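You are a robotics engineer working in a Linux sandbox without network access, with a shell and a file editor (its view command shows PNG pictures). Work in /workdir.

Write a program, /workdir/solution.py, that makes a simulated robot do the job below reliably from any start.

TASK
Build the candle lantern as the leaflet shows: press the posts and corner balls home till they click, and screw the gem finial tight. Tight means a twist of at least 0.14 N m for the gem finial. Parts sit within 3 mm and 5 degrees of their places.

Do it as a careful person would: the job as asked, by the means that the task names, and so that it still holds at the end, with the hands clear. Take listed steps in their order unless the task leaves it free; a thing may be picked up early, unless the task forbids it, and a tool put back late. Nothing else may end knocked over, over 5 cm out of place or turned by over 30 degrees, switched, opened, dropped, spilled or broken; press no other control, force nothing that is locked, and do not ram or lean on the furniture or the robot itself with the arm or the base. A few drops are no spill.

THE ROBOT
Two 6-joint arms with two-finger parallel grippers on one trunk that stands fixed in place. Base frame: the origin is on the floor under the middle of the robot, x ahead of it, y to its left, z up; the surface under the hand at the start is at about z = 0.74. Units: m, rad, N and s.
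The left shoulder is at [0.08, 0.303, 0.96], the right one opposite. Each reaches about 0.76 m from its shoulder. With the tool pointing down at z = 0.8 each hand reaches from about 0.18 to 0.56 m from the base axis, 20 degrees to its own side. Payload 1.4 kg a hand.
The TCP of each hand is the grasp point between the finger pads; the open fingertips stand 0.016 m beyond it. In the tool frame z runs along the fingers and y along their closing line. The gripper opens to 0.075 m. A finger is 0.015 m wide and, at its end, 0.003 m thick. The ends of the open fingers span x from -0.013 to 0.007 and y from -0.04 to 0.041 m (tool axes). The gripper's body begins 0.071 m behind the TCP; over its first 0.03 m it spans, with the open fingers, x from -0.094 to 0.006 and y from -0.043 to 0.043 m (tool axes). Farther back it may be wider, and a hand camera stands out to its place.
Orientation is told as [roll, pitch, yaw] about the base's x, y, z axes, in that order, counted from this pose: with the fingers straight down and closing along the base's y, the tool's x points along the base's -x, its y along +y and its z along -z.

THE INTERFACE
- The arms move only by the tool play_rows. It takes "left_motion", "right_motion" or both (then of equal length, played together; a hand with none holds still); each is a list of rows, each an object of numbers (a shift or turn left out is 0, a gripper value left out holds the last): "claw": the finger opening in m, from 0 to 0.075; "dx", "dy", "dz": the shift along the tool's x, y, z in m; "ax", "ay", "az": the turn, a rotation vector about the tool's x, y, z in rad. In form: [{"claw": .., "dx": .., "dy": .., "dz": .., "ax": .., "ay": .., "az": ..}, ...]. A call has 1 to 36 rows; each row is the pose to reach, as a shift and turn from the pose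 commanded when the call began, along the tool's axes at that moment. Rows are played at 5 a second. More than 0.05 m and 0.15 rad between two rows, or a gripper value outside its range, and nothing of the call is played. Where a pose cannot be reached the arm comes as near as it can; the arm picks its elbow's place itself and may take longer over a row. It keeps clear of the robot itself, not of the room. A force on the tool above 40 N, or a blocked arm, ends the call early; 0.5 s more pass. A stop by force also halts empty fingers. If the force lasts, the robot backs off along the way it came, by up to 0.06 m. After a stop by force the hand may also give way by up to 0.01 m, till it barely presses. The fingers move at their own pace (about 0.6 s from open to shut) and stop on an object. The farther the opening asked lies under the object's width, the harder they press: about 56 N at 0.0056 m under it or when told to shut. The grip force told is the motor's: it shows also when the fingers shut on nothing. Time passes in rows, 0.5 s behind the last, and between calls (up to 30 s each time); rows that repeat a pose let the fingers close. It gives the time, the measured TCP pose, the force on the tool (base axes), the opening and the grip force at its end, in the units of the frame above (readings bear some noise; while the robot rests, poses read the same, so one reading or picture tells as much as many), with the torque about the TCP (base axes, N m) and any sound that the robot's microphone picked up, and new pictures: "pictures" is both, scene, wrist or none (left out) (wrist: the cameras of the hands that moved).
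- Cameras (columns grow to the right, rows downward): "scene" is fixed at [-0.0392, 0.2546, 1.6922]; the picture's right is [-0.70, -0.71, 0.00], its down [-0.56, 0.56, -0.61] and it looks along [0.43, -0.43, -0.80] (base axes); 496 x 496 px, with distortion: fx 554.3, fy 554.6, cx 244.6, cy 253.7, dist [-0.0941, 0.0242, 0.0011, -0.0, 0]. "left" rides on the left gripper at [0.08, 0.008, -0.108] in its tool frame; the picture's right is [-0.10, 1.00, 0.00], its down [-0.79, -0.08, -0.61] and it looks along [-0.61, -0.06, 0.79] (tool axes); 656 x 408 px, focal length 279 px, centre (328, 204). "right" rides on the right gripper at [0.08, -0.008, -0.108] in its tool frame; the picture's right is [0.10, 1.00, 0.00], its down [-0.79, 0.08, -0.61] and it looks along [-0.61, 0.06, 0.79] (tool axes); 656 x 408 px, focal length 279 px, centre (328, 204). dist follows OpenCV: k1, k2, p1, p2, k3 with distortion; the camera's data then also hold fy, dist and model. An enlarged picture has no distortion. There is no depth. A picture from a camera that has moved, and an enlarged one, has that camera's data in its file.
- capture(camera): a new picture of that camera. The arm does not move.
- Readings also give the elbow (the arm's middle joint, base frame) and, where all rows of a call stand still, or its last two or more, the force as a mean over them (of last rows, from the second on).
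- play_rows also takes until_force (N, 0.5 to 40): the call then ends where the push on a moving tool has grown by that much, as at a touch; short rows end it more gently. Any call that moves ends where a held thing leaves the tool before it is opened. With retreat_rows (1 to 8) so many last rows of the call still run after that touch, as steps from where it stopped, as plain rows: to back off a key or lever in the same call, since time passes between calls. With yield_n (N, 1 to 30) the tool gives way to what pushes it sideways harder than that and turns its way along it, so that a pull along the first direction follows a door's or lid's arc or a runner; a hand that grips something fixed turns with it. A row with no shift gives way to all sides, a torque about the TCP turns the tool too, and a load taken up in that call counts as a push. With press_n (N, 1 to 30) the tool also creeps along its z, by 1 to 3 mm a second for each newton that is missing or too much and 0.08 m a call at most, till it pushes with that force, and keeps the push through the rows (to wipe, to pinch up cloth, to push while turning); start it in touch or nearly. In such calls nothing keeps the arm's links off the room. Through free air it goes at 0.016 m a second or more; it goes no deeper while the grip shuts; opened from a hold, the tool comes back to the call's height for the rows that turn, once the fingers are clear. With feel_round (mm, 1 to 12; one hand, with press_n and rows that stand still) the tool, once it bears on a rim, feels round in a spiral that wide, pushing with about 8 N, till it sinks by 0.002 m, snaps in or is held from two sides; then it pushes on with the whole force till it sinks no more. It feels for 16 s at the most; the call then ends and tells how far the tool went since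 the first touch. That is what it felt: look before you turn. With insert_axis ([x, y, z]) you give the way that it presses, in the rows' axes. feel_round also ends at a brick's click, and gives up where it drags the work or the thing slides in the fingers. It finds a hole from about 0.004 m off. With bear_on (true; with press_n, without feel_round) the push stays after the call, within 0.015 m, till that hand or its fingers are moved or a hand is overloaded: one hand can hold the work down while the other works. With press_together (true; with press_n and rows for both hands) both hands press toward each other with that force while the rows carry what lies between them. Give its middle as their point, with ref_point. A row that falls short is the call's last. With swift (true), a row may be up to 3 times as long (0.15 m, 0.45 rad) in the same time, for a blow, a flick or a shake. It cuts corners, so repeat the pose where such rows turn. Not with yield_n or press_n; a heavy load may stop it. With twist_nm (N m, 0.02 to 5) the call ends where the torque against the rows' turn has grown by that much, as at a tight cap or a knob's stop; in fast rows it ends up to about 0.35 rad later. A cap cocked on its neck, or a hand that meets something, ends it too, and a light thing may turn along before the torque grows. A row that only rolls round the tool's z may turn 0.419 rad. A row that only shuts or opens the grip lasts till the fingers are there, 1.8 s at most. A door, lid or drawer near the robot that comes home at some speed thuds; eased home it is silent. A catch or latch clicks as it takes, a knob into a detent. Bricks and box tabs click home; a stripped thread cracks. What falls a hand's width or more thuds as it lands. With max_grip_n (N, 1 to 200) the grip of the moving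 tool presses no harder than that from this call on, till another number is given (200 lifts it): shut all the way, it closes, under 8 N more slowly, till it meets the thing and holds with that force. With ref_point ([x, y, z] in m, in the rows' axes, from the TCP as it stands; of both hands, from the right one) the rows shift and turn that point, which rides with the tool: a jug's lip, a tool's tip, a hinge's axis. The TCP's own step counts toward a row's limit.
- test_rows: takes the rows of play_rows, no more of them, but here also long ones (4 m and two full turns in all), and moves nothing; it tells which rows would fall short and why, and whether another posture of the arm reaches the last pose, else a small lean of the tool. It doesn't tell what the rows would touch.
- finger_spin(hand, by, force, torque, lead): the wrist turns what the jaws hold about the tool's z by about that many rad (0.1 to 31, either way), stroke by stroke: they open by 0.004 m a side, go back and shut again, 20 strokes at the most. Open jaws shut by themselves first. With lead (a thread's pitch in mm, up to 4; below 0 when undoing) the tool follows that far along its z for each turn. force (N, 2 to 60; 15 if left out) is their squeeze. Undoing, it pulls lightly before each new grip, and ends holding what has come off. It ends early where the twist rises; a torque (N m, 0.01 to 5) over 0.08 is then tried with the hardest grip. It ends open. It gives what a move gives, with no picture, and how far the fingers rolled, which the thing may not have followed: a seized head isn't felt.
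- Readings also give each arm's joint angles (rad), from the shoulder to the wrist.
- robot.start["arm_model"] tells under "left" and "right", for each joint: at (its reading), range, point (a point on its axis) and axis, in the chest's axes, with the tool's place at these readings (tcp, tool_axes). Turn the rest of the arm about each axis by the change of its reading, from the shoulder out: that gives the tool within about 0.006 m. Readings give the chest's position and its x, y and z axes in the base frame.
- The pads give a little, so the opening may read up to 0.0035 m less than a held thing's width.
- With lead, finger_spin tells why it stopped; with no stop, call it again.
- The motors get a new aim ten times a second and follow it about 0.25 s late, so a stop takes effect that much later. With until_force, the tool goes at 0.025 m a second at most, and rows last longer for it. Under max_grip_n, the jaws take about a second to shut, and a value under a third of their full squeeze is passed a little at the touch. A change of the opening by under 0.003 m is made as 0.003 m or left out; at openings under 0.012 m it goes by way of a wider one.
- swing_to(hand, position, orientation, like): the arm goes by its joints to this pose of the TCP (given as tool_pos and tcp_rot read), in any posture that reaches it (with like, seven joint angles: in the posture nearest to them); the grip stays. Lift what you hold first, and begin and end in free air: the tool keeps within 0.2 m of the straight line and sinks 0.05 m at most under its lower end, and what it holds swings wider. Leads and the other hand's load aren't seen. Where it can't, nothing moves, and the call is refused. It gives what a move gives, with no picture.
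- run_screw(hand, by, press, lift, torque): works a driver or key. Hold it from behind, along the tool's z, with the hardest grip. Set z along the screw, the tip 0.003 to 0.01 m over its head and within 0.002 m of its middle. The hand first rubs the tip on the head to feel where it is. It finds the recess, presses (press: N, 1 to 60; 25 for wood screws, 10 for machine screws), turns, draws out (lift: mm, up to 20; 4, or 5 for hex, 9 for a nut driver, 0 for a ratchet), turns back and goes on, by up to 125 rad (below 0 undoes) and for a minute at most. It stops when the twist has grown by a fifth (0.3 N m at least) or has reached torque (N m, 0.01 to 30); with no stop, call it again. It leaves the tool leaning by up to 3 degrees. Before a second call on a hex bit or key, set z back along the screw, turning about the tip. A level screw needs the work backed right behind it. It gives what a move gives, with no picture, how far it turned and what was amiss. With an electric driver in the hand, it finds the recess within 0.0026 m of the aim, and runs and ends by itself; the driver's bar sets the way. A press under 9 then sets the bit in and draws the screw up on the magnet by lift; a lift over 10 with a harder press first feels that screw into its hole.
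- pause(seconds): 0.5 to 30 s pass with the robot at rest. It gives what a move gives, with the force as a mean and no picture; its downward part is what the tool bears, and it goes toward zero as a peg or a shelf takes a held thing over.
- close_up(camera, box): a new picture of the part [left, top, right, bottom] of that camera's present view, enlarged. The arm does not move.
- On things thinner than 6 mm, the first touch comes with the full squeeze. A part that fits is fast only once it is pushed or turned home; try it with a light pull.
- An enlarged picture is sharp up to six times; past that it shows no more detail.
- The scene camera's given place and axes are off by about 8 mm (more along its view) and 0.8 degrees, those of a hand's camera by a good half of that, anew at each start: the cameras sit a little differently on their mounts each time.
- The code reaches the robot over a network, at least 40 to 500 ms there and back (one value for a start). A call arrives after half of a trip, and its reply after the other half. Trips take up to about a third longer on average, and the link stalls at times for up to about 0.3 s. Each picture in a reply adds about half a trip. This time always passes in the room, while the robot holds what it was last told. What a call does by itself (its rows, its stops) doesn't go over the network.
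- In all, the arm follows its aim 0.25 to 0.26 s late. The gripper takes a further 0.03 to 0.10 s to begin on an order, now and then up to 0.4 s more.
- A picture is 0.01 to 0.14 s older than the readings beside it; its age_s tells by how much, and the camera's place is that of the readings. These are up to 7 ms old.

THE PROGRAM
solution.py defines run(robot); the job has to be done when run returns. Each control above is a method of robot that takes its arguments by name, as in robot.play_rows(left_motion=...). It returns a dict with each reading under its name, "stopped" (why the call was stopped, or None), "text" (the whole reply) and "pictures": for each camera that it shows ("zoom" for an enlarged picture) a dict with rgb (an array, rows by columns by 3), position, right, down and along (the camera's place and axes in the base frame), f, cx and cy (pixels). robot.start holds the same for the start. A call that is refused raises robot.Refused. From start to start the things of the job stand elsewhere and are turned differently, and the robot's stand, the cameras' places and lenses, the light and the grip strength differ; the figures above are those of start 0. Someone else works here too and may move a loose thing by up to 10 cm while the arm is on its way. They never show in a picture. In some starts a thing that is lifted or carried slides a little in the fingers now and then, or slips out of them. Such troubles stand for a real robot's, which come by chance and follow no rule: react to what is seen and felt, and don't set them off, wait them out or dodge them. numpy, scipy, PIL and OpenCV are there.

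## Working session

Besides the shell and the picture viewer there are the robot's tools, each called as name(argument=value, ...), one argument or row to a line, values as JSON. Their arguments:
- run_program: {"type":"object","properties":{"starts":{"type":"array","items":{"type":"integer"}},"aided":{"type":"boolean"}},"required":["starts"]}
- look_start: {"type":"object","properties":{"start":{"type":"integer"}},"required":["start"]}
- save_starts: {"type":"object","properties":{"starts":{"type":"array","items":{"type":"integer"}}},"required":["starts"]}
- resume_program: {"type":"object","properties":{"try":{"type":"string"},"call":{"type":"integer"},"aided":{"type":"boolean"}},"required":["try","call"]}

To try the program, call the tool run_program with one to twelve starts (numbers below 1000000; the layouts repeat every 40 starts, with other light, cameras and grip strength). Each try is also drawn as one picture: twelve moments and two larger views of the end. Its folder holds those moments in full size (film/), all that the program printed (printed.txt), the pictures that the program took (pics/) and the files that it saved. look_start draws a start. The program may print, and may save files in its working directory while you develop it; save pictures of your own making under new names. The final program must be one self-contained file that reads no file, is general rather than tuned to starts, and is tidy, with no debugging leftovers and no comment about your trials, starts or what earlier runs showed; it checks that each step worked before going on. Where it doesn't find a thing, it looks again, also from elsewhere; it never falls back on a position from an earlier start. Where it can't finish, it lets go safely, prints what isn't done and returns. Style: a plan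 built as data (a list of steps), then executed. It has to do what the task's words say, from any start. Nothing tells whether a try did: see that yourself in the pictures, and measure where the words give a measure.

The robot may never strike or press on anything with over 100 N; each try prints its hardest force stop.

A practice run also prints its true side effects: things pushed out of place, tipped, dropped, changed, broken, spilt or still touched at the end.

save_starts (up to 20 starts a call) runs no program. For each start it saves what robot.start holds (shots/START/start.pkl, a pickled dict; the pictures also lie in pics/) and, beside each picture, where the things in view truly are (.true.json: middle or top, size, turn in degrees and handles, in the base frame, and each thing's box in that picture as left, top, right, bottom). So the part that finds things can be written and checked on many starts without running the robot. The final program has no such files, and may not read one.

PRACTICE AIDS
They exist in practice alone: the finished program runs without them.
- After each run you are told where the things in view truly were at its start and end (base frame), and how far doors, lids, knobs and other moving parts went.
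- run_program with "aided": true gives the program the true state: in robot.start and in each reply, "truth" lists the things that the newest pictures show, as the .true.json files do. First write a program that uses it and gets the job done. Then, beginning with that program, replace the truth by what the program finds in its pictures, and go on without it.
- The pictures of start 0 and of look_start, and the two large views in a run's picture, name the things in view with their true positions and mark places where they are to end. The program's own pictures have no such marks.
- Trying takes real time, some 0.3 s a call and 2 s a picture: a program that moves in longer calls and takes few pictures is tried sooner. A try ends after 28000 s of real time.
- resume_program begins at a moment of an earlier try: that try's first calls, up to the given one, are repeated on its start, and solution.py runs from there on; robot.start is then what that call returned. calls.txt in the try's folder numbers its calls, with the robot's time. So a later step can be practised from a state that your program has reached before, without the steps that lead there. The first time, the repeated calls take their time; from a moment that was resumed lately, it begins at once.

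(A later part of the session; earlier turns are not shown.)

```bash
cd /workdir; cat src/h_room.py src/i_station.py
```

```text
# ---------------------------------------------------------------------------
# Clearance and paths
# ---------------------------------------------------------------------------

CELL = 2.5 * MM
GRID_CORNER, GRID_SIZE = np.array([-0.15, -0.95]), np.array([420, 760])
MARGINS = np.array([0, 1, 2, 4, 6, 8, 12, 18, 24])
STAND = Shape().solid(box_corners((-80, 152), (-442, 442), (740, 862)))
NEVER = 1e6


@functools.lru_cache(maxsize=None)
def hand_spheres(opening):
    """Spheres (x, y, z, radius) in the tool frame that cover the hand at an opening in whole mm."""
    spheres = []
    for z in (16, 11, 5, -2, -11, -20, -28, -35, -48):
        back, inner, outer = (np.interp(-z, -FINGER[:, 0], FINGER[:, k]) for k in (1, 2, 3))
        for x in np.linspace(back, FINGER_FRONT, min(7, 2 + int((FINGER_FRONT - back) / 10))):
            faces = (inner, outer) if x in (back, FINGER_FRONT) else (outer,)
            spheres += [(x, side * (opening / 2 + y), z, 0) for side in (1, -1) for y in faces]
    half = max(46, opening / 2 + 24) - 14
    spheres += [(x, y, -68, 18) for x in np.linspace(-82, -8, 4) for y in np.linspace(-half, half, 4)]
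    spheres += [(-52, 0, -100, 40), (-44, 0, -135, 34), (-44, 0, -170, 36), (-44, 0, -200, 36)]
    spheres += [(0, 0, -130, 10), (25, 0, -125, 10), (50, 0, -120, 10), (84, 0, -112, 24)]
    return np.array(spheres) * MM


@functools.lru_cache(maxsize=None)
def skin(kind):
    """Points on a part's outside."""
    corners = kind.corners[ConvexHull(kind.corners).vertices]
    points = np.array([a + (b - a) * k / 6 for a, b in itertools.combinations(corners, 2) for k in range(1, 6)])
    points = points[np.abs(kind.shape.distance(points)) < MM]
    return np.vstack([corners, points[np.unique(np.round(points / (16 * MM)), axis=0, return_index=True)[1]]])


class Room:
    """Height maps of the given (shape, pose) pairs on the table, widened by each of the margins."""

    def __init__(self, things, other=None):
        self.other = other
        heights = np.full(GRID_SIZE, TABLE, np.float32)
        for shape, T in things + [(STAND, np.eye(4))]:
            for planes, corners in zip(shape.solids, shape.corners):
                self.paint(heights, planes @ inv(T), moved(T, corners))
        maps = [heights]
        for grow in np.diff(MARGINS):
            maps.append(cv2.dilate(maps[-1], cv2.getStructuringElement(cv2.MORPH_ELLIPSE, (2 * grow + 1,) * 2)))
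        self.maps = np.stack(maps, -1).reshape(-1, len(maps))

    @staticmethod
    def paint(heights, planes, corners):
        low, high = (np.clip((bound[:2] - GRID_CORNER) / CELL + pad, 0, GRID_SIZE).astype(int)
                     for bound, pad in ((corners.min(0), -1), (corners.max(0), 3)))
        cells = np.stack(np.mgrid[low[0]:high[0], low[1]:high[1]], -1) * CELL + GRID_CORNER
        rise = np.where(np.abs(planes[:, 2]) < 1e-4, 1e-4, planes[:, 2])
        bounds = -(cells @ planes[:, :2].T + planes[:, 3] - 0.4 * CELL * np.linalg.norm(planes[:, :2], axis=1)) / rise
        top = np.where(rise > 0, bounds, corners[:, 2].max()).min(-1)
        bottom = np.where(rise < 0, bounds, corners[:, 2].min()).max(-1)
        patch = heights[low[0]:high[0], low[1]:high[1]]
        patch[:] = np.maximum(patch, np.where(top >= bottom, top, 0))

    def heights(self, points):
        cells = np.clip(np.rint((points[..., :2] - GRID_CORNER) / CELL), 0, GRID_SIZE - 1).astype(np.int32)
        return self.maps[cells[..., 0] * GRID_SIZE[1] + cells[..., 1]]

    def clearance(self, chain, q, spheres):
        """The least distance of the arm, with these spheres in its tool frame, to anything, at each posture."""
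        joints, _, T = chain.frames(q)
        limbs = joints[:, 3:4] + (joints[:, 2:3] - joints[:, 3:4]) * np.array([0, 0.2, 0.4, 0.6])[:, None]
        points = np.concatenate([spheres[:, :3] @ T[:, :3, :3].transpose(0, 2, 1) + T[:, None, :3, 3], limbs], 1)
        radii = np.r_[spheres[:, 3], [38 * MM] * 4]
        free = np.minimum(points[..., 2:].astype(np.float32) - self.heights(points), (MARGINS + 0.4) * CELL).max(-1)
        if self.other:
            shape, place, limbs = self.other
            near = np.linalg.norm(T[:, :3, 3] - place[:3, 3], axis=1) < 0.55
            there = points[near].reshape(-1, 3)
            apart = np.minimum(shape.distance(moved(inv(place), there)),
                               np.linalg.norm(there[:, None] - limbs, axis=-1).min(1) - 42 * MM)
            free[near] = np.minimum(free[near], apart.reshape(-1, len(radii)))
        return (free - radii).min(1)

    def costs(self, chain, tools, spheres, lifts=(), least=0.3 * MM):
        """How awkward each tool pose is, if it must also be reached when shifted by each of the lifts."""
        shape, tools = tools.shape[:-2], tools.reshape(-1, 4, 4)
        q, room = chain.solve(tools)
        for lift in lifts:
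            room = np.minimum(room, chain.solve(lift(tools))[1])
        costs = np.full(len(tools), NEVER)
        reached = np.flatnonzero((room > 0.07) & (tools[:, 2, 3] - 0.12 * tools[:, 2, 2] > TABLE + 0.05))
        for batch in np.array_split(reached, 1 + len(reached) // 500):
            if len(batch):
                free = self.clearance(chain, q[batch], spheres)
                costs[batch] = np.where(free > least, 4 * MM / (np.abs(free) + MM) + 0.012 / room[batch] ** 2
                                        + 0.1 * q[batch, 4] ** 2, NEVER)
        return costs.reshape(shape)

    def passes(self, chain, a, b, spheres, ends):
        """Whether the joint motion from a to b keeps clear; ends are (tool position, clearance) allowed near them."""
        count = 3 + int(np.abs(b - a).max() / 0.025)
        q = np.linspace(a, b, count)
        at = chain.tool(q)[:, :3, 3]
        wanted = np.min([free + 0.2 * np.linalg.norm(at - end, axis=1) - 1.5 * MM for end, free in ends], axis=0)
        return (self.clearance(chain, q, spheres) >= np.minimum(wanted, 19 * MM)).all()

    def path(self, chain, start, goal, spheres, rng):
        """Postures that lead from start to goal, found on a small road map whose edges are checked on demand."""
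        nodes = np.array([start, goal])
        tools = chain.tool(nodes)
        ends = list(zip(tools[:, :3, 3], self.clearance(chain, nodes, spheres)))
        if self.passes(chain, start, goal, spheres, ends):
            return [goal]
        for T, q in zip(tools, nodes):
            inward = unit((chain.base - T[:3, 3]) * [1, 1, 0])
            above = [raised(T, h) for h in (0.02, 0.04, 0.07, 0.1, 0.14, 0.18, 0.23)]
            above += [nudged(T, np.r_[UP * rng.uniform(0.02, 0.3) + inward * rng.uniform(-0.05, 0.15) + rng.normal(0, 0.02, 3),
                                      np.cross(UP, inward) * rng.uniform(0, 0.5)]) for _ in range(20)]
            postures, room = chain.solve(np.array(above))
            nodes = np.vstack([nodes, postures[room > 0.03], [[q[0], 0.1, 1.3, 1.1, 0, 0], [q[0], 0.1, 1.4, 1.3, 0, q[5]]]])
        nodes = np.vstack([nodes[:2], nodes[2:][self.clearance(chain, nodes[2:], spheres) > 0]])
        at = chain.tool(nodes)[:, :3, 3]
        lengths = (np.linalg.norm(at[:, None] - at, axis=-1) + 0.15 * np.linalg.norm(nodes[:, None] - nodes, axis=-1) + 0.04)
        checked = {}
        while True:
            distance, before = dijkstra(lengths, indices=0, return_predecessors=True)
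            if distance[1] > NEVER / 2:
                return None
            route = [1]
            while route[0]:
                route.insert(0, before[route[0]])
            for a, b in zip(route, route[1:]):
                if (a, b) not in checked:
                    checked[a, b] = self.passes(chain, nodes[a], nodes[b], spheres, ends)
                if not checked[a, b]:
                    lengths[a, b] = NEVER
                    break
            else:
                return list(nodes[route[1:]])


# ---------------------------------------------------------------------------
# The work station: getting about, looking and searching
# ---------------------------------------------------------------------------

KIT = {"plinth": PLINTH, "rack": FULL_RACK, "tray": TRAY, "frame": FRAME, "roof": ROOF, "cup": CUP, "candle": CANDLE,
       "finial": FINIAL, **{f"ball {n}": BALL for n in (1, 2, 3, 4)}, **{f"post {n}": POST for n in (1, 2, 3, 4)},
       "mirror": MIRROR, **{f"pane {n}": PANE for n in (1, 2, 3)}}
LEAFLET = Shape().solid([(x, y, z) for y in (-900, 900) for x, z in ((155, 0), (293, 260), (400, 0), (400, 260))])
UNSEEN = Shape().solid(box_corners((160, 700), (-900, 900), (740, 880))).add(LEAFLET, pose((0.33, 0, TABLE)))
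TABLE_SPOTS = np.array(list(itertools.product(np.arange(0.13, 0.66, 0.02), np.arange(-0.8, 0.7, 0.02), (TABLE + 0.015,))))
ON_TABLE = spread(np.array([2.5, 2.5, 0.1]) * MM, np.array([0.05, 0.05, 2.5]) * DEG)
IN_SEAT = spread(0.4 * MM, 1.2 * DEG)
SURE = {FULL_RACK: 0.38, RACK: 0.38, TRAY: 0.38, BALL: 0.45, PLINTH: 0.52}

# What is left of a body that is no longer seen: where it was, and what may still stand there.
Trace = collections.namedtuple("Trace", "parent middle ghosts")


class Station:
    def __init__(self, robot):
        self.robot, self.belief, self.rng = robot, Belief(), np.random.default_rng(0)
        self.arms = [Arm(robot, self.belief, name) for name in ("right", "left")]
        self.bodies = {name: Body(self.belief, kind, name) for name, kind in KIT.items()}
        self.plinth, self.rack, self.stocked = self.bodies["plinth"], self.bodies["rack"], False
        self.lost = {}
        for arm in self.arms:
            arm.grip(14 * MM)
            self.look(arm, [arm])

    def other(self, arm):
        return self.arms[arm is self.arms[0]]

    def located(self):
        return [body for body in self.bodies.values() if body.root().parent]

    def missing(self):
        return [body for body in self.bodies.values() if not body.parent]

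    def lose(self, body):
        """Gives up where a body is; it will be searched for around there."""
        ghosts = [(thing.shape, thing.pose()) for thing in self.located() if body in thing.line()]
        middle, parent, body.parent = moved(body.pose(), body.kind.middle), body.parent, None
        if parent in self.arms:
            parent.held, parent, ghosts = None, None, []
        self.lost[body] = Trace(parent, middle, ghosts)
        raise Trouble(f"the {body.name} is not where it should be")

    # Getting about

    def room(self, arm=None, without=(), extra=()):
        """What stands on the table; for a given arm also the other arm."""
        things = [(body.shape, body.pose()) for body in self.located()
                  if body not in without and body.root().parent is self.belief]
        things += [ghost for trace in self.lost.values() for ghost in trace.ghosts]
        things.append((LEAFLET, pose(self.rack.T[:3, 3])) if self.rack.parent else (UNSEEN, np.eye(4)))
        room = Room(things + list(extra))
        if arm:
            room.other = self.other(arm).obstacle()
        return room

    def travel(self, arm, T, claw=None, room=None):
        """Takes the tool to T along a free path."""
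        room = room or self.room(arm)
        path = room.path(arm.chain, arm.posture(), arm.chain.solve(T)[0], arm.spheres(claw), self.rng)
        if path is None:
            raise Trouble(f"the {arm.name} arm finds no free way")
        stopped = arm.swing([arm.joints_for(arm.chain.tool(q))[0] for q in path], claw)
        if stopped or np.linalg.norm(gap(T, arm.pose())[:3]) > 15 * MM:
            raise Trouble(f"the {arm.name} arm did not arrive ({stopped})")

    def park(self, arm):
        side = np.sign(arm.chain.base[1])
        T = tool_pose((0.23, 0.54 * side, 1.0), 0.9 * side)
        if np.linalg.norm(gap(T, arm.pose())[:3]) > 0.05:
            self.travel(arm, T)

    # Looking

    def screens(self, camera, body, T=None):
        """All that may stand between a camera and a body."""
        eye = camera.pose()[:3, 3]
        middle, radius = (body.pose()[:3, 3], 0.05) if body in self.arms else (
            moved(body.pose() if T is None else T, body.kind.middle), body.kind.radius)
        screens = [(arm.shape, arm.pose(), (0.8 if arm.camera is camera else 2) * MM)
                   for arm in self.arms if arm is not body and np.linalg.norm(arm.pose()[:3, 3] - eye) < 0.45]
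        for thing in self.located():
            centre = moved(thing.pose(), thing.kind.middle)
            nearest = eye + (middle - eye) * np.clip((centre - eye) @ (middle - eye) / np.sum((middle - eye) ** 2), 0, 1)
            if thing is not body and np.linalg.norm(centre - nearest) < radius + thing.kind.radius and thing.kind is not TRAY:
                screens.append((thing.shape, thing.pose(), -MM if thing is getattr(body, "parent", None) else 0.6 * MM))
        return screens

    def learn(self, camera, body, fit):
        """Takes a fit into the belief; a body that is not where it was thought to be has shifted."""
        if getattr(body, "kind", None) is BALL and fit.T[:3, 2] @ body.pose()[:3, 2] < 0.97:
            body.T = pose(body.T[:3, 3], (inv(body.parent.pose()) @ fit.T)[:3, :3])
            body.loosen(spread(0, 10 * DEG))
        sight = fit.T[:3, 3] - camera.pose()[:3, 3]
        bias = spread(0.1 * MM, 0.15 * DEG) + block_diag(0.004 ** 2 * np.outer(sight, sight), np.zeros((3, 3)))
        soften = np.linalg.inv(np.eye(6) + fit.info @ bias)
        info, pull = soften @ fit.info, soften @ (fit.info @ gap(fit.T, body.pose()) + fit.pull)
        for looser in (1, 4, 25, 0):
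            H, cov = self.belief.relation(body, camera)
            weighed = np.linalg.solve(np.eye(6) + info @ cov, pull)
            fit.surprise = weighed @ cov @ weighed
            if fit.surprise < 22 or not looser or body in self.arms:
                break
            for shifted in {body, body.root()}:
                shifted.loosen(looser * shifted.play)
        self.belief.update(H, info, pull)

    def measure(self, camera, picture, body, strict=False):
        """Fits a body to the picture near where it is expected. None if it is out of sight, else whether it is there."""
        cov, screens = 3 * self.belief.relation(body, camera)[1] + spread(0.5 * MM, 0.5 * DEG), self.screens(camera, body)
        play = np.zeros((6, 6))
        for link in {body, body.root()} if body not in self.arms else ():
            outer = carry(link.pose(), body.pose()) @ both(link.parent.pose())
            play += outer @ link.play @ outer.T
        sure = SURE.get(getattr(body, "kind", None), 0.56)
        fit = fit_part(picture, camera.pose(), body, body.pose(), cov + play, screens)
        if fit.support < sure + 0.1 and fit.seen > 0.12:
            farther = fit_part(picture, camera.pose(), body, body.pose(), cov + 12 * play, screens)
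            fit = farther if farther.support > max(sure, fit.support + 0.08) else fit
        self.fit = fit  #dev
        if fit.seen < (0.4 if strict else 0.12):
            return None
        there = fit.support > sure - (0 if strict else 0.12)
        if there:
            self.learn(camera, body, fit)
        return there

    def look(self, arm, *groups, strict=False):
        """One close picture for each group of bodies; tells for each body what measure does."""
        seen = {}
        for group in groups:
            points = [moved(body.pose(), np.vstack(body.shape.corners[:2] + body.shape.corners[4:6] if body in self.arms
                                                   else body.shape.corners)) for body in group]
            picture = arm.camera.shoot(np.vstack(points), 4.5)
            for body in group:
                seen[body] = self.measure(arm.camera, picture, body, strict)
        return seen

    # Searching

    def vacant(self, spots):
        """Whether a thing that is still missing could lie at each spot."""
        free = np.all((spots[:, :2] > TABLE_SPOTS[0, :2]) & (spots[:, :2] < TABLE_SPOTS[-1, :2]), axis=1)
        for body in self.located():
            if body.parent is self.belief and body.kind not in (RACK, TRAY):
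                free &= np.linalg.norm(spots - moved(body.T, body.kind.middle), axis=1) > 0.6 * body.kind.radius
        return free & (LEAFLET.distance(spots - self.rack.T[:3, 3]) > 0 if self.rack.parent else True)

    def examine(self, camera, wide, body, guess):
        """The best fit of a missing body to a close picture of a place, over all the ways that it can lie."""
        kind, middle = body.kind, moved(guess, body.kind.middle)
        picture, guesses = wide, [guess]
        if kind.radius < 0.12:
            picture = camera.shoot(middle + 1.2 * kind.radius * np.vstack([np.eye(3), -np.eye(3)]))
            near = sightings(picture, camera.pose(), kind, kind.rests,
                             lambda spots: np.linalg.norm(spots - middle, axis=1) < 8 * MM + 0.25 * kind.radius)
            guesses = [T for _, T in near[:2 * len(kind.rests)]] or guesses
        J = camera.jacobian()[3:5]
        askew, sight = math.sqrt(np.trace(J @ self.belief.cov @ J.T)), middle - camera.pose()[:3, 3]
        lean = math.hypot(askew, (0.5 if kind in FLAT else 9) * DEG)
        cov = spread(2 * MM + 0.02 * kind.radius, (lean, lean, 6 * DEG))
        cov[:3, :3] += np.outer(sight, sight) * (0.02 ** 2 + askew ** 2)
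        screens = self.screens(camera, body, guess)
        fits = [(fit_part(picture, camera.pose(), body, T, cov, screens, 2), T) for T in guesses]
        fit, T = max(fits, key=lambda entry: entry[0].evidence)
        self.picture, self.fit = picture, fit  #dev
        fit.colour = picture.share(kind.tint, picture.project(moved(inv(camera.pose()) @ fit.T, kind.core)))
        return fit, T, picture

    def identify(self, camera, wide, bodies, rests):
        """Looks in a picture for missing bodies of one kind."""
        kind = bodies[0].kind
        for score, guess in sightings(wide, camera.pose(), kind, kind.rests[:rests], self.vacant)[:len(bodies) + 3]:
            middle = moved(guess, kind.middle)[None]
            hidden = any(shape.hides(moved(inv(T), camera.pose()[:3, 3]), moved(inv(T), middle), 2 * MM)[0]
                         for shape, T, _ in self.screens(camera, bodies[0], guess)) and kind.radius < 0.12
            if score < 0.3 or hidden or not self.vacant(middle)[0]:
                continue
            fit, T, picture = self.examine(camera, wide, bodies[0], guess)
            if fit.support > SURE.get(kind, 0.6) and fit.seen > (0.4 if kind.radius > 0.12 else 0.6) and fit.colour > 0.65:
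                body, flat = bodies.pop(0), kind in FLAT
                if self.lost.pop(body, None) and kind is PLINTH:
                    same = min(kind.turns, key=lambda quarter: abs(yaw_of(inv(body.T) @ T @ quarter)))
                    T, fit = T @ same, fit_part(picture, camera.pose(), body, fit.T @ same, IN_SEAT, ())
                lean = (0.05 if flat else 8) * DEG
                body.put(self.belief, T, spread((0.05, 0.05, (0.1 if flat else 5) * MM), (lean, lean, 15 * DEG)),
                         ON_TABLE if flat else spread(2.5 * MM, 3 * DEG))
                self.learn(camera, body, fit)
                if kind is FULL_RACK:
                    body.kind = RACK
                    for post, hole in zip([post for post in self.missing() if post.kind is POST], POST_HOLES):
                        post.put(body, hole, IN_SEAT)
                if not bodies:
                    return

    def look_again(self, arm, body):
        """A body that seemed gone may be found at its old place from another side."""
        body.parent, middle, _ = self.lost[body]
        if (body in self.located() and arm.camera.lens.shows(moved(inv(arm.camera.pose()), middle), 40)
                and self.look(arm, [body], strict=True)[body]):
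            del self.lost[body]
        else:
            body.parent = None

    def stock_rack(self, camera, picture):
        """The rack's slots hold the panes; the golden one is the mirror."""
        view = inv(camera.pose()) @ self.rack.T
        gold = np.array([picture.share(GOLD, picture.project(moved(view @ slot, PANE.core))) for slot in PANE_SLOTS])
        self.stocked = np.sort(gold)[-1] > np.sort(gold)[-2] + 0.4
        panes = [body for body in self.bodies.values() if body.kind in (MIRROR, PANE)]
        for pane, slot in zip(panes, np.argsort(-gold)) if self.stocked else ():
            pane.put(self.rack, PANE_SLOTS[slot], spread(np.array([0.5, 2, 0.3]) * MM, np.array([0.2, 2.5, 0.6]) * DEG))

    def settle(self, body):
        """A loose thing rests on the table or on a mat."""
        T = body.pose()
        corners = moved(T, body.kind.corners)
        ground = Room([(mat.shape, mat.T) for mat in self.located() if mat.kind in (RACK, TRAY)]).heights(corners)[:, 0]
        above = corners[:, 2] - ground
        if body.parent is self.belief and np.ptp(ground) < MM and abs(above.min()) < 7 * MM:
            H = body.jacobian()[2:3] + np.cross(corners[above.argmin()] - T[:3, 3], UP) @ body.jacobian()[3:]
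            info = np.array([[(1.2 * MM) ** -2]])
            self.belief.update(H, info, info[0] * -above.min())

    def viewpoints(self, arm):
        """Tool poses high over the table, and how well each shows each spot of it."""
        side, draw = np.sign(arm.chain.base[1]), self.rng.uniform
        tools = np.array([tool_pose(arm.chain.base * [1, 1, 0] + turn(UP * swing) @ (draw(0.2, 0.42), 0, draw(0.97, 1.05)),
                                    swing + draw(-1.8, 1.8), draw(-0.45, 0.2))
                          for swing in side * draw(-1.2, 1.0, 900)])
        tools = tools[self.room().costs(arm.chain, tools, arm.spheres(), least=18 * MM) < 2][:200]
        spots = np.array([moved(inv(T @ arm.camera.T), TABLE_SPOTS) for T in tools])
        beside_hand = spots[..., 1] < np.maximum(-0.16 * spots[..., 2], 1.1 * np.abs(spots[..., 0]) - 0.3 * spots[..., 2])
        nearness = np.clip(2.6 - 4.5 * np.linalg.norm(spots, axis=-1), 0, 1)
        return [(arm, T) for T in tools], arm.camera.lens.shows(spots, 30) * beside_hand * nearness

    def search(self, wanted):
        """Looks from one place after another till the wanted bodies are found."""
        if not wanted:
            return
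        views, shown = zip(*(self.viewpoints(arm) for arm in self.arms if not arm.held))
        views, shown = sum(views, []), np.vstack(shown)
        eyes = np.array([(T @ arm.camera.T)[:3, 3] for arm, T in views])
        chances = 0.1 + np.exp(-np.sum((TABLE_SPOTS - (0.4, -0.12, TABLE)) ** 2 / np.array([0.2, 0.5, 1]) ** 2, axis=1))
        for trace in self.lost.values():
            chances += 30 * np.exp(-np.sum((TABLE_SPOTS - trace.middle)[:, :2] ** 2, axis=1) / 0.13 ** 2)
        for attempt in range(16):
            if all(body.parent for body in wanted):
                return
            best = (shown @ (chances * self.vacant(TABLE_SPOTS))).argmax()
            arm, T = views[best]
            chances *= 1 - 0.75 * shown[best]
            shown[np.linalg.norm(eyes - eyes[best], axis=1) < 0.07] *= 0.4
            if not arm.reaches([T]):
                continue
            self.park(self.other(arm))
            self.travel(arm, T, None if arm.opening < 20 * MM else 14 * MM)
            wide = arm.camera.shoot()
            for body in self.located():
                if body.kind in FLAT:
                    self.measure(arm.camera, wide, body)
            for body in list(self.lost):
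                self.look_again(arm, body)
            for kind in dict.fromkeys(body.kind for body in self.missing()):
                bodies = [body for body in self.missing() if body.kind is kind]
                if kind is MIRROR and self.rack.parent and not self.stocked:
                    self.stock_rack(arm.camera, wide)
                elif bodies and (self.rack.parent or kind in (PLINTH, FULL_RACK)) and (self.stocked or kind is not PANE):
                    self.identify(arm.camera, wide, bodies, 1 if kind is FINIAL else None)
        if not all(body.parent for body in wanted):
            raise Trouble("cannot find the " + ", ".join(body.name for body in wanted if not body.parent))
```

```bash
cd /workdir; cat src/j_grasps.py src/l_plan.py
```

```text
# ---------------------------------------------------------------------------
# Choosing grasps
# ---------------------------------------------------------------------------

GAPE = 13 * MM          # the fingers open this much wider than a part to take it
SLACK = 7 * MM          # and this much to let it go
HOVER = 18 * MM         # a part is brought this high over the mouth of its seat
HAND_OVER = 7.0         # what passing a part to the other hand costs
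FIRST_TURN = 40 * DEG


def backed(distance):
    return lambda T: T @ pose((0, 0, -distance))


def lifted(height):
    return lambda T: raised(T, height)


def standoff(kind, grasp):
    """How far back from a grasp the fingers are well clear of the part."""
    return float(np.clip(FINGER[0, 0] * MM - moved(inv(grasp), kind.corners)[:, 2].min() + 18 * MM, 35 * MM, 70 * MM))


def steepness(tools):
    return (np.arccos(np.clip(-tools[..., 2, 2], -1, 1)) / 0.65) ** 2


def spheres_at(opening):
    return hand_spheres(round(min(opening, WIDEST) / MM))


@functools.lru_cache(maxsize=None)
def awkwardness(kind):
    """The cost of each grasp by itself: only the fingers' pads may touch the part."""
    opening = round((kind.width + SLACK) / MM)
    spheres = hand_spheres(opening)
    free = [min((kind.shape.distance(moved(grasp, spheres[:, :3])) - spheres[:, 3]).min(),
                hand_hull(opening).distance(moved(inv(grasp), skin(kind))).min()) for grasp in kind.grasps]
    return np.where(np.array(free) > 0.3 * MM, kind.awkward, NEVER)


def crowding(kind, grasp, others):
    """The cost of a second hand at each of the other grasps while one holds the part."""
    opening = round(kind.width / MM)
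    spheres, between = hand_spheres(opening).astype(np.float32), inv(grasp) @ others
    apart = np.flatnonzero(between[:, 2, 2] < 0.4)
    free = np.full(len(others), -1.0)
    free[apart] = np.min([
        (hand_hull(opening).distance((spheres[:, :3] @ T[:, :3, :3].transpose(0, 2, 1) + T[:, None, :3, 3]).reshape(-1, 3))
         .reshape(-1, len(spheres)) - spheres[:, 3]).min(1) for T in (between[apart], np.linalg.inv(between[apart]))], axis=0)
    return np.where(free > 0.5 * MM, 4 * MM / (np.abs(free) + MM), NEVER)


@functools.lru_cache(maxsize=None)
def pair_costs(kind):
    """For each two grasps, the cost of passing the part from the first to the second."""
    usable = np.flatnonzero(awkwardness(kind) < NEVER)
    turns = kind.turns[::max(1, len(kind.turns) // 4)]
    costs = np.full((len(kind.grasps),) * 2, NEVER)
    for first in usable:
        seconds = usable[usable >= first]
        costs[first, seconds] = costs[seconds, first] = crowding(
            kind, kind.grasps[first], (turns[:, None] @ kind.grasps[seconds]).reshape(-1, 4, 4)).reshape(len(turns), -1).min(0)
    return costs + awkwardness(kind) + HAND_OVER


def pick_costs(room, arm, part, gape):
    """By turn and grasp."""
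    kind = part.kind
    tools = part.pose() @ kind.turns[:, None] @ kind.grasps
    lifts = [backed(0.05), lifted(0.035)]
    return room.costs(arm.chain, tools, spheres_at(kind.width + gape), lifts) + steepness(tools) + awkwardness(kind)


def place_costs(room, arm, kind, seat, grasps):
    """By turn and grasp; the finial must also be turned a little at once, to take the thread."""
    tools = seat @ kind.turns[:, None] @ grasps
    lifts = [lifted(kind.entry + HOVER), backed(0.035)]
    if kind is FINIAL:
        lifts.append(lambda T: swivelled(-FIRST_TURN, seat[:3, 3]) @ T)
    return room.costs(arm.chain, tools, spheres_at(kind.width + SLACK), lifts) + steepness(tools)


def strokes(room, arm, part):
    """(cost, arm, grasp, angle) for the grasps from which a part can be turned clockwise, and how far."""
    kind, notch = part.kind, 15 * DEG
    grasps = np.array([yawed(-k * notch) for k in range(24)])[:, None] @ kind.grasps
    tools = part.pose() @ grasps
    costs = room.costs(arm.chain, tools, spheres_at(kind.width + GAPE), [backed(0.04)]) + steepness(tools) + awkwardness(kind)
    found = []
    for first, grasp in itertools.product(range(0, 24, 24 // kind.spins), range(len(kind.grasps))):
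        way = np.roll(costs[:, grasp], -first)[:17]
        for count in range(2, np.argmax(np.r_[way, NEVER] >= NEVER)):
            found.append((way[:count + 1].mean() - 0.4 * count, arm, grasps[first, grasp], count * notch))
    return found


def meetings(room, giver, taker, options, costs, rng):
    """(cost, pose of the held part, option) for places in the air where the taker can come to the options."""
    part, count = giver.held, 8000
    places = np.tile(np.eye(4), (count, 1, 1))
    places[:, :3, :3] = Rotation.random(count, rng).as_matrix()
    places[:, :3, 3] = rng.uniform((0.24, -0.14, 0.93), (0.44, 0.14, 1.1), (count, 3))
    tools = places @ pose(-part.kind.pad)
    keep = (giver.chain.solve(tools)[1] > 0.15) & (tools[:, 2, 2] < 0.3)
    places, best = tools[keep] @ part.T, np.argsort(costs)[:40]
    best = best[costs[best] < NEVER]
    reached = np.minimum(*(taker.chain.solve(way(places[:, None] @ options[best]))[1] for way in (backed(0), backed(0.045))))
    rough = np.where(reached > 0.12, costs[best] + 0.012 / np.maximum(reached, 0.1) ** 2 + 4 * places[:, 2:3, 3], NEVER)
    where, which = np.unravel_index(np.argsort(rough, axis=None)[:min(400, (rough < NEVER).sum())], rough.shape)
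    total = (costs[best[which]] + room.costs(giver.chain, places[where] @ inv(part.T), giver.spheres(), least=15 * MM)
             + room.costs(taker.chain, places[where] @ options[best[which]], spheres_at(part.kind.width + GAPE),
                          [backed(0.045)], 15 * MM))
    return [(total[k], places[where[k]], options[best[which[k]]]) for k in np.argsort(total)[:8] if total[k] < NEVER]


# ---------------------------------------------------------------------------
# The plan
# ---------------------------------------------------------------------------

Step = collections.namedtuple("Step", "name skill kind mate seat within pushes guide", defaults=(None, None, None, MM, (), None))


def seat_at(x, y, z, quarter=0):
    return pose(np.array([x, y, z]) * MM, QUARTERS[quarter])


FAR_TO_NEAR = {"far left": (1, 1), "far right": (1, -1), "near left": (-1, 1), "near right": (-1, -1)}
PLAN = [
    Step("plinth within reach", Builder.bring_near, PLINTH, within=4 * MM),
    Step("cup in the ring", Builder.assemble, CUP, "plinth", seat_at(0, 0, 20)),
    Step("candle in the cup", Builder.assemble, CANDLE, "cup", seat_at(0, 0, 4)),
    *(Step(f"{corner} post", Builder.assemble, POST, "plinth", seat_at(50 * x, 50 * y, 20), pushes=(18, 26, 32))
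      for corner, (x, y) in FAR_TO_NEAR.items()),
    Step("mirror pane at the back", Builder.assemble, MIRROR, "plinth", seat_at(50, 0, 20, 1), guide=POST),
    Step("left lattice pane", Builder.assemble, PANE, "plinth", seat_at(0, 50, 20), guide=POST),
    Step("right lattice pane", Builder.assemble, PANE, "plinth", seat_at(0, -50, 20), guide=POST),
    Step("front lattice pane", Builder.assemble, PANE, "plinth", seat_at(-50, 0, 20, 1), guide=POST),
    Step("top frame", Builder.assemble, FRAME, "plinth", seat_at(0, 0, 120), guide=POST),
    *(Step(f"{corner} ball", Builder.assemble, BALL, "frame", seat_at(53 * x, 53 * y, 22.3), pushes=(12, 20, 28))
      for corner, (x, y) in FAR_TO_NEAR.items()),
    Step("roof", Builder.assemble, ROOF, "frame", seat_at(0, 0, 14.3)),
    Step("gem finial on its stud", Builder.assemble, FINIAL, "roof", raised(seat_at(0, 0, 37.5), THREAD), 0.7 * MM),
    Step("gem finial screwed tight", Builder.tighten, FINIAL, "roof", seat_at(0, 0, 37.5), 0.7 * MM),
]
HIGH_SEATS = [(step.kind, step.seat) for step in PLAN if step.kind in (MIRROR, PANE)] + [(FINIAL, seat_at(0, 0, 178))]
MOVES, SETBACKS = 70, 12    # the most that one step may take


def carry_out(builder, step):
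    """Works on a step until it reports that it is done; after a setback it looks again and goes on from there."""
    setbacks = []
    for _ in range(MOVES):
        try:
            builder.search(builder.missing())
            if step.skill(builder, step):
                return
        except (Trouble, builder.robot.Refused) as trouble:
            log("TROUBLE", step.name, ":", trouble)
            setbacks.append(str(trouble))
            if len(setbacks) == SETBACKS:
                break
    raise Trouble(setbacks[-1] if setbacks else "it does not come to an end")


def withdraw(builder):
    """Puts down what the hands hold and takes them away from the work."""
    for arm in builder.arms * 2:
        try:
            if arm.held:
                builder.put_down(arm)
            builder.park(arm)
        except (Trouble, builder.robot.Refused) as trouble:
            print(f"While clearing the {arm.name} hand: {trouble}.")


def run(robot):
    builder = Builder(robot)
    left = list(PLAN)
    try:
        while left:
            carry_out(builder, left[0])
            left.pop(0)
    except Trouble as trouble:
        print(f"Stopped at '{left[0].name}': {trouble}.")
    withdraw(builder)
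    print("Not done: " + "; ".join(step.name for step in left) + "." if left else "The lantern is built.")
```

```bash
cd /workdir; cat src/k_skills.py
```

```text
# ---------------------------------------------------------------------------
# Handling the parts
# ---------------------------------------------------------------------------

class Handler(Station):
    def steer(self, arm, goal, point=(0, 0, 0), within=(1, 1, 2), stride=8 * MM):
        """Brings the tool to a pose in free air, till a point that rides with it is within so many mm of its place."""
        aim = goal
        for _ in range(4):
            if arm.glide(aim, stride):
                raise Trouble(f"the {arm.name} hand was stopped ({arm.reply['stopped']})")
            miss = moved(goal, point) - moved(arm.pose(), point)
            close = np.abs(miss) < np.array(within) * MM
            if close.all() or np.linalg.norm(miss) > 8 * MM:
                return
            aim = pose(-miss * np.where(close, 1, 0.15)) @ goal

    def approach(self, arm, part, grasp, gape):
        """Comes up to a part with open fingers, looking on the way."""
        planned, far = part.pose() @ grasp, standoff(part.kind, grasp)
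        self.travel(arm, backed(far)(planned), min(part.kind.width + gape, WIDEST))
        for distance in (far - 14 * MM, 0):
            seen = self.look(arm, [part], [arm])[part]
            shift = gap(part.pose() @ grasp, planned)
            if not seen and part.parent not in self.arms:
                arm.glide(backed(far)(planned))
                self.lose(part)
            if part.kind is BALL and np.linalg.norm(shift[3:]) > 5 * DEG:
                grasp = inv(part.pose()) @ pose(part.pose()[:3, 3], planned[:3, :3]) @ pose(-BALL.pad)
                shift = gap(part.pose() @ grasp, planned)
            if np.linalg.norm(shift[:3]) > 15 * MM or np.linalg.norm(shift[3:]) > 14 * DEG:
                arm.glide(backed(far)(planned))
                raise Trouble(f"the {part.name} lies otherwise than it seemed")
            self.steer(arm, backed(distance)(part.pose() @ grasp), within=(1.2, 1.2, 1.5 if distance == 0 else 3))
        return grasp

    def close(self, arm, part, grasp):
        """Shuts the fingers on a part, which they centre and square up between them."""
        kind = part.kind
        arm.grip(0)
        if not -4.5 * MM < arm.opening - kind.width < 2.5 * MM:
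            arm.grip(kind.width + GAPE)
            arm.glide(backed(standoff(kind, grasp))(arm.pose()))
            part.loosen(4 * part.play)
            raise Trouble(f"the fingers did not get hold of the {part.name}")
        pinch = grasp @ pose(kind.pad)
        step = gap(inv(arm.pose()) @ part.pose() @ pinch, pose(kind.pad)) * (1, 0, 1, kind is BALL, 1, kind is BALL)
        T = nudged(pose(kind.pad), step) @ inv(pinch)
        lever = carry(pose(kind.pad), T)
        cov, play = (lever @ spread(np.array(shifts) * MM, np.array(turns) * DEG) @ lever.T for shifts, turns in (
            ((1.2, 0.3, 1.2), (8, 8, 8) if kind is BALL else (1, 2.5, 1)), ((1.5, 0.2, 1.5), (0.7, 3, 0.7))))
        part.put(arm, T, cov, play)
        arm.held = part

    def check_hold(self, arm):
        """Looks at what the hand holds: it may have slid in the fingers, or out of them."""
        part = arm.held
        part.loosen(0.05 * part.play)
        if arm.opening < part.kind.width - 5 * MM:
            self.lose(part)
        if not self.look(arm, [part])[part]:
            part.loosen(16 * part.play)
            if not self.look(arm, [part])[part] and part.kind.width < 5 * MM:
                self.lose(part)

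    def pick(self, arm, part, grasp, gape):
        self.close(arm, part, self.approach(arm, part, grasp, gape))
        arm.glide(raised(arm.pose(), 0.035), 6 * MM)
        self.check_hold(arm)

    def let_go(self, arm, gape=SLACK):
        """Opens the fingers and draws the hand back from the part."""
        part = arm.held
        distance, arm.held = standoff(part.kind, inv(part.T)), None
        arm.grip(part.kind.width + gape)
        way = -arm.pose()[:3, 2] + (UP if gape == SLACK else 0)
        arm.glide(pose(unit(way) * distance) @ arm.pose(), 8 * MM)

    def put_down(self, arm):
        """Lays the held part on a free, level spot, as it can rest if the hand allows, else as it is held."""
        part, kind, room, options = arm.held, arm.held.kind, self.room(arm), []
        spots = TABLE_SPOTS[(np.linalg.norm((TABLE_SPOTS - arm.chain.base)[:, :2], axis=1) < 0.42) & (TABLE_SPOTS[:, 0] > 0.25)]
        for penalty, attitude in [(0, rest) for rest in kind.rests[:1]] + [(20, part.pose())]:
            for yaw in np.arange(12) * 30 * DEG:
                T = pose(R=(yawed(yaw) @ attitude)[:3, :3]) @ pose(-kind.middle)
                points = moved(T, skin(kind))
                ground = room.heights(spots[:, None] + points)
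                level = (ground[..., 5].max(1) - ground[..., 0].min(1) < MM) & (ground[:, 0, 0] < TABLE + MAT + MM)
                places = np.array([pose(np.r_[spot[:2], z - points[:, 2].min()]) @ T
                                   for spot, z in zip(spots[level], ground[level, 0, 0])]).reshape(-1, 4, 4)
                tools = places @ inv(part.T)
                costs = room.costs(arm.chain, tools, spheres_at(kind.width + SLACK), [lifted(0.04)]) + steepness(tools)
                options += zip(costs + penalty + 5 * np.linalg.norm(places[:, :3, 3] - part.pose()[:3, 3], axis=1), places)
        for cost, place in sorted(options, key=lambda option: option[0])[:20]:
            tool = place @ inv(part.T)
            if cost < NEVER and arm.reaches([raised(tool, 0.03), tool]):
                self.travel(arm, raised(tool, 0.03))
                arm.glide(raised(tool, -2 * MM), 5 * MM, touching=True)
                self.let_go(arm)
                part.put(self.belief, place, spread(3 * MM, 4 * DEG), spread(2.5 * MM, 3 * DEG))
                return self.look(arm, [part])[part] or self.lose(part)
        raise Trouble(f"there is no place to put the {part.name} down")

    def meet(self, giver, options, costs):
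        """Brings the held part to where the other hand can come to one of the options, and tells which."""
        taker, part = self.other(giver), giver.held
        for _, place, option in meetings(self.room(), giver, taker, options, costs, self.rng):
            if giver.reaches([place @ inv(part.T)]):
                self.park(taker)
                self.travel(giver, place @ inv(part.T))
                self.check_hold(giver)
                return option
        raise Trouble(f"the hands cannot meet at the {part.name}")

    def hand_over(self, giver, values):
        """Passes the held part to the other hand, in the grasp of least value."""
        taker, part, kind = self.other(giver), giver.held, giver.held.kind
        options = (kind.turns[::1 if kind.spins else 2, None] @ kind.grasps).reshape(-1, 4, 4)
        costs = np.tile(values + awkwardness(kind), len(options) // len(values))
        usable = costs < NEVER
        costs[usable] += crowding(kind, inv(part.T), options[usable])
        grasp = self.meet(giver, options, costs)
        grasp = self.approach(taker, part, grasp, GAPE)
        distance = standoff(kind, inv(part.T))
        self.close(taker, part, grasp)
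        giver.held = None
        giver.grip(kind.width + GAPE)
        giver.glide(backed(distance)(giver.pose()), 8 * MM)
        self.look(giver, [part])
        self.check_hold(taker)

    def inspect(self, arm):
        """Shows the underside of the held part to the other hand's camera."""
        viewer, part = self.other(arm), arm.held
        ways = itertools.product(np.arange(0, 2 * math.pi, 0.5), (0.45, 0.65))
        options = np.array([backed(0.04)(tool_pose((0, 0, 0), yaw, math.pi - tilt)) for yaw, tilt in ways])
        option = self.meet(arm, options, crowding(part.kind, inv(part.T), options))
        self.travel(viewer, part.pose() @ option, 30 * MM)
        self.look(viewer, [part])

    def values(self, kind, seat, hand_overs, without):
        """For each arm and grasp, the cost of getting the part into its seat from there."""
        room = self.room(without=without)
        direct = {arm: place_costs(room, arm, kind, seat, kind.grasps).min(0) for arm in self.arms}
        values = direct
        for _ in range(hand_overs):
            values = {arm: np.minimum(direct[arm], (pair_costs(kind) + values[self.other(arm)]).min(1)) for arm in self.arms}
        return values

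    def fetch(self, parts, seat):
        """Picks up the one of the parts that is easiest to bring into the seat."""
        kind, room, choices = parts[0].kind, self.room(), []
        for part in parts:
            self.settle(part)
        for hand_overs, gape in ((0, GAPE), (2, GAPE), (2, SLACK)):
            if not choices or min(choice[0] for choice in choices) > (HAND_OVER + 8 if gape == GAPE else 30):
                values = self.values(kind, seat, hand_overs, parts)
                for part, arm in itertools.product(parts, self.arms):
                    costs = pick_costs(room, arm, part, gape) + values[arm] + 3 * (gape < GAPE)
                    for k, g in zip(*np.unravel_index(np.argsort(costs, axis=None)[:40], costs.shape)):
                        if costs[k, g] < NEVER:
                            choices.append((costs[k, g], arm, part, kind.turns[k] @ kind.grasps[g], gape))
        for cost, arm, part, grasp, gape in sorted(choices, key=lambda choice: choice[0]):
            self.park(self.other(arm))
            if arm.reaches([backed(standoff(kind, grasp))(part.pose() @ grasp), part.pose() @ grasp]):
                log("FETCH", part.name, arm.name, "cost %.1f" % cost, "tilt %.0f" % (math.acos(-(part.pose() @ grasp)[2, 2]) / DEG), grasp[:3, 3] / MM)
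                self.pick(arm, part, grasp, gape)
                return arm
        raise Trouble(f"no hand can take the {parts[0].name}")


# ---------------------------------------------------------------------------
# Putting the lantern together
# ---------------------------------------------------------------------------

THREAD, PITCH = 6 * MM, 1 * MM      # of the stud that takes the finial
TWIST = 0.17                        # N m; tight is 0.14


class Fitting:
    """A part in a hand, and the seat that it is to go into."""

    def __init__(self, arm, mate, seat):
        self.arm, self.part, self.mate, self.seat = arm, arm.held, mate, seat

    def tool(self, height, aside=(0, 0)):
        """The tool pose that has the part so high over its seat."""
        return pose(np.r_[aside, height]) @ self.mate.pose() @ self.seat @ inv(self.part.T)

    def miss(self):
        """How far the part is from its seat, as shift and turn."""
        return gap(self.part.pose(), self.mate.pose() @ self.seat)

    def point(self):
        return self.part.T[:3, 3]


class Builder(Handler):
    def __init__(self, robot):
        super().__init__(robot)
        self.seated, self.target, self.bearing = {}, None, 4.0

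    def line_up(self, fitting, step, aside):
        """Brings the part just over its seat, by eye."""
        arm, mate = fitting.arm, fitting.mate
        guides = [[body] for body in self.located() if body.parent is mate and body.kind is step.guide
                  and np.linalg.norm((body.T - step.seat)[:2, 3]) < 0.08]
        for attempt, height in enumerate(np.array([9, 5, 4, 4]) * MM):
            self.check_hold(arm)
            if mate is not self.belief and self.look(arm, [mate], *guides)[mate] is False:
                arm.glide(raised(arm.pose(), 0.02))
                self.lose(mate.root())
            miss = fitting.miss() - np.r_[aside, step.kind.entry, 0, 0, 0]
            log("ALIGN", miss / U)
            if np.linalg.norm(miss[:2]) > 20 * MM:
                raise Trouble(f"the seat for the {fitting.part.name} has moved")
            if attempt and np.linalg.norm(miss[:2]) < step.within and np.linalg.norm(miss[3:]) < 1.2 * DEG:
                return
            self.steer(arm, fitting.tool(step.kind.entry + height, aside), fitting.point(),
                       (0.7 * step.within / MM, 0.7 * step.within / MM, 2.5), 5 * MM)

    def lower(self, fitting, height, aside):
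        """Takes the part down to a height over its seat, or till it bears; tells how high it then is."""
        arm = fitting.arm
        for _ in range(3):
            before = fitting.miss()[2]
            stopped = arm.glide(fitting.tool(height, aside), 5 * MM, touching=True, until_force=9)
            if not stopped or before - fitting.miss()[2] < 3 * MM:
                break
        if fitting.miss()[2] > height + 3 * MM:
            arm.press(4, fitting.point())
        log("DOWN", fitting.miss() / U)
        return fitting.miss()[2]

    def insert(self, fitting, step):
        """Takes the part into the mouth of its seat, trying a little aside where it stands on the rim."""
        entry = step.kind.entry
        for attempt in range(7):
            aside = turn(UP * 2.4 * attempt)[:2, 0] * min(max(attempt - 1, 0), 3) * 0.6 * MM
            self.line_up(fitting, step, aside)
            if self.lower(fitting, max(entry - 9 * MM, -2 * MM), aside) < max(entry - 3.5 * MM, entry / 2):
                return
            self.look(fitting.arm, [fitting.part], [fitting.mate])
            fitting.arm.glide(fitting.tool(entry + 9 * MM), 5 * MM)
        raise Trouble(f"the {fitting.part.name} does not go in")

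    def set_in(self, fitting, step):
        """Takes the part all the way down, and presses it home if it is one that clicks."""
        arm = fitting.arm
        if fitting.miss()[2] > 2 * MM:
            self.lower(fitting, -2 * MM, fitting.miss()[:2] * (fitting.miss()[2] < 20 * MM))
        for force in step.pushes:
            if not arm.sounds and fitting.miss()[2] < 6 * MM:
                arm.press(force, fitting.point())
                log("PUSHED", force, fitting.miss() / U, arm.sounds)
        self.look(arm, [fitting.part], *[[fitting.mate]] * (fitting.mate is not self.belief))
        log("IN", fitting.miss() / U)
        if not arm.sounds and (step.pushes or fitting.miss()[2] > 2.8 * MM):
            arm.glide(fitting.tool(step.kind.entry + HOVER), 6 * MM)
            raise Trouble(f"the {fitting.part.name} does not go home")
        if step.kind is FINIAL:
            arm.swivel(-FIRST_TURN, 0.1, self.bearing, fitting.point(), TWIST)
            fitting.seat = fitting.seat @ yawed(fitting.miss()[5])

    def release(self, fitting, fast):
        """Lets the part go and looks whether it sits in its seat, unless it is fast there."""
        arm, part, mate = fitting.arm, fitting.part, fitting.mate
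        self.let_go(arm)
        if mate is self.belief:
            part.put(mate, fitting.seat, 2 * ON_TABLE, ON_TABLE)
            return self.look(arm, [part])[part] or self.lose(part)
        part.put(mate, fitting.seat, IN_SEAT if fast else spread(1.2 * MM, 1.5 * DEG), IN_SEAT)
        mate.root().loosen(0.1 * ON_TABLE)
        seen = self.look(arm, [mate], [part])[part]
        log("SEATED", seen, fitting.miss() / U)
        if seen is False and not fast:
            self.lose(part)
        if not fast and (np.linalg.norm(fitting.miss()[:3]) > 4.5 * MM or tilt_of(inv(fitting.seat) @ part.T) > 7 * DEG):
            raise Trouble(f"the {part.name} does not sit in its seat")
        part.expect(mate, fitting.seat, [0.5 * MM] * 3 + [DEG, DEG, 1 if part.kind is FINIAL else DEG])

    def fit_in(self, step, mate, seat):
        """One move towards getting a part into a seat; tells whether it is in."""
        kind, there = step.kind, mate.pose() @ seat
        arm = next((arm for arm in self.arms if arm.held), None)
        if not arm:
            loose = [body for body in self.located() if body.kind is kind and body not in self.seated.values()]
            arm = self.fetch([body for body in loose if body.parent is mate is not self.belief] or loose, there)
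            if kind is BALL and arm.held.T[2, 2] < 0:
                self.inspect(arm)
                log("INSPECT", arm.held.T[:3, 2])
            return False
        self.check_hold(arm)
        costs = place_costs(self.room(), arm, kind, there, inv(arm.held.T)[None])[:, 0]
        log("PLACE costs", np.sort(costs)[:3])
        if costs.min() > HAND_OVER + 6:
            values = self.values(kind, there, 1, ())[self.other(arm)]
            if values.min() + HAND_OVER < costs.min():
                self.hand_over(arm, values)
                return False
        self.park(self.other(arm))
        for k in np.argsort(costs)[:(costs < NEVER).sum()]:
            fitting = Fitting(arm, mate, seat @ kind.turns[k])
            if arm.reaches([fitting.tool(kind.entry + HOVER), fitting.tool(0)]):
                self.travel(arm, fitting.tool(kind.entry + HOVER))
                arm.sounds = ""
                self.insert(fitting, step)
                self.set_in(fitting, step)
                self.release(fitting, bool(step.pushes))
                self.seated[step.name] = fitting.part
                return True
        name = arm.held.name
        self.put_down(arm)
        raise Trouble(f"the {name} cannot be brought to its seat")

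    def assemble(self, step):
        return self.fit_in(step, self.bodies[step.mate], step.seat)

    def tighten(self, step):
        """One stroke on the finial; tells whether it is down on the roof and tight."""
        finial, roof, choices = self.bodies["finial"], self.bodies[step.mate], []
        if finial.parent is not roof:
            self.seated = {name: part for name, part in self.seated.items() if part is not finial}
            self.fit_in(step, roof, raised(step.seat, THREAD))
            return False
        for arm in self.arms:
            choices += strokes(self.room(without=[finial]), arm, finial)
        for _, arm, grasp, angle in sorted(choices, key=lambda choice: choice[0])[:240:6]:
            self.park(self.other(arm))
            if arm.reaches([finial.pose() @ yawed(-part) @ grasp for part in np.linspace(0, angle, 8)]):
                self.close(arm, finial, self.approach(arm, finial, grasp, GAPE))
                fitting = Fitting(arm, roof, step.seat)
                tight = self.turn_down(fitting, angle)
                fitting.seat = raised(step.seat, np.clip(fitting.miss()[2], 0, THREAD)) @ yawed(fitting.miss()[5])
                self.release(fitting, True)
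                return tight
        raise Trouble("no hand can turn the finial")

    def turn_down(self, fitting, angle):
        """Turns the held finial. Near the end it goes in short pieces, and bears harder if the lantern goes along.
        It is tight when it is down and meets the twist as soon as it is turned."""
        arm, roof = fitting.arm, fitting.mate
        while angle > 20 * DEG:
            free = (fitting.miss()[2] - 0.9 * MM) / PITCH * 2 * math.pi
            piece, before = min(angle, max(free, 45 * DEG)), roof.pose()
            met, turned = arm.swivel(-piece, 0.12 if free > piece / 2 else 0.06, self.bearing, fitting.point(), TWIST)
            self.plinth.loosen(spread(0, (0, 0, 4 * DEG)))
            self.look(arm, [fitting.part], [roof])
            log("TURNED", met, turned / DEG, fitting.miss() / U, "roof %.1f" % (gap(roof.pose(), before)[5] / DEG), arm.sounds)
            angle += turned
            if met and abs(turned) < 15 * DEG:
                return fitting.miss()[2] < 1.2 * MM
            if gap(roof.pose(), before)[5] < -6 * DEG:
                self.bearing = min(self.bearing + 6, 22)
        return False

    def work_place(self):
        """The place for the plinth at which upright hands reach over the whole lantern with most ease."""
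        here = pose(self.plinth.pose()[:3, 3] * (1, 1, 0) + TABLE * UP, yawed(yaw_of(self.plinth.pose()))[:3, :3])
        moves = np.array([(0, 0, 0)] + list(itertools.product(np.arange(0.28, 0.42, 0.01) - here[0, 3],
                                                              np.arange(-0.1, 0.101, 0.01), np.arange(-2, 3) * 12 * DEG)))
        places = np.array([nudged(here, np.r_[x, y, 0, 0, 0, yaw]) for x, y, yaw in moves])
        foot = np.array(list(itertools.product(*[np.linspace(-0.07, 0.07, 8)] * 2, (0,))))
        ground = self.room(without=[self.plinth]).heights(foot @ places[:, :3, :3].transpose(0, 2, 1) + places[:, None, :3, 3])
        costs = np.where(ground[..., 4].max(1) > TABLE + MM, NEVER, 5 + 10 * np.linalg.norm(moves * (1, 1, 0.1), axis=1))
        costs[0] = 0
        for kind, seat in HIGH_SEATS:
            tools = places[:, None] @ raised(seat, kind.entry + HOVER) @ kind.turns @ tool_pose((0, 0, kind.top))
            source = next(body for body in self.located() if body.kind is kind).pose()[:3, 3]
            costs += np.min([np.minimum(0.012 / np.maximum(arm.chain.solve(tools)[1].max(1), 0.001) ** 2, 25)
                             + 3 * (np.linalg.norm((source - arm.chain.base)[:2]) > 0.47) for arm in self.arms], axis=0)
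        log("WORK PLACE", moves[costs.argmin()], "cost %.1f, staying %.1f" % (costs.min(), costs[0]))
        return places[costs.argmin()] if costs.argmin() else None

    def bring_near(self, step):
        """Moves the plinth only if the hands would not reach well over it where it stands."""
        if self.plinth.parent is self.belief:
            self.target = self.work_place()
        return self.target is None or self.fit_in(step, self.belief, self.target)
```

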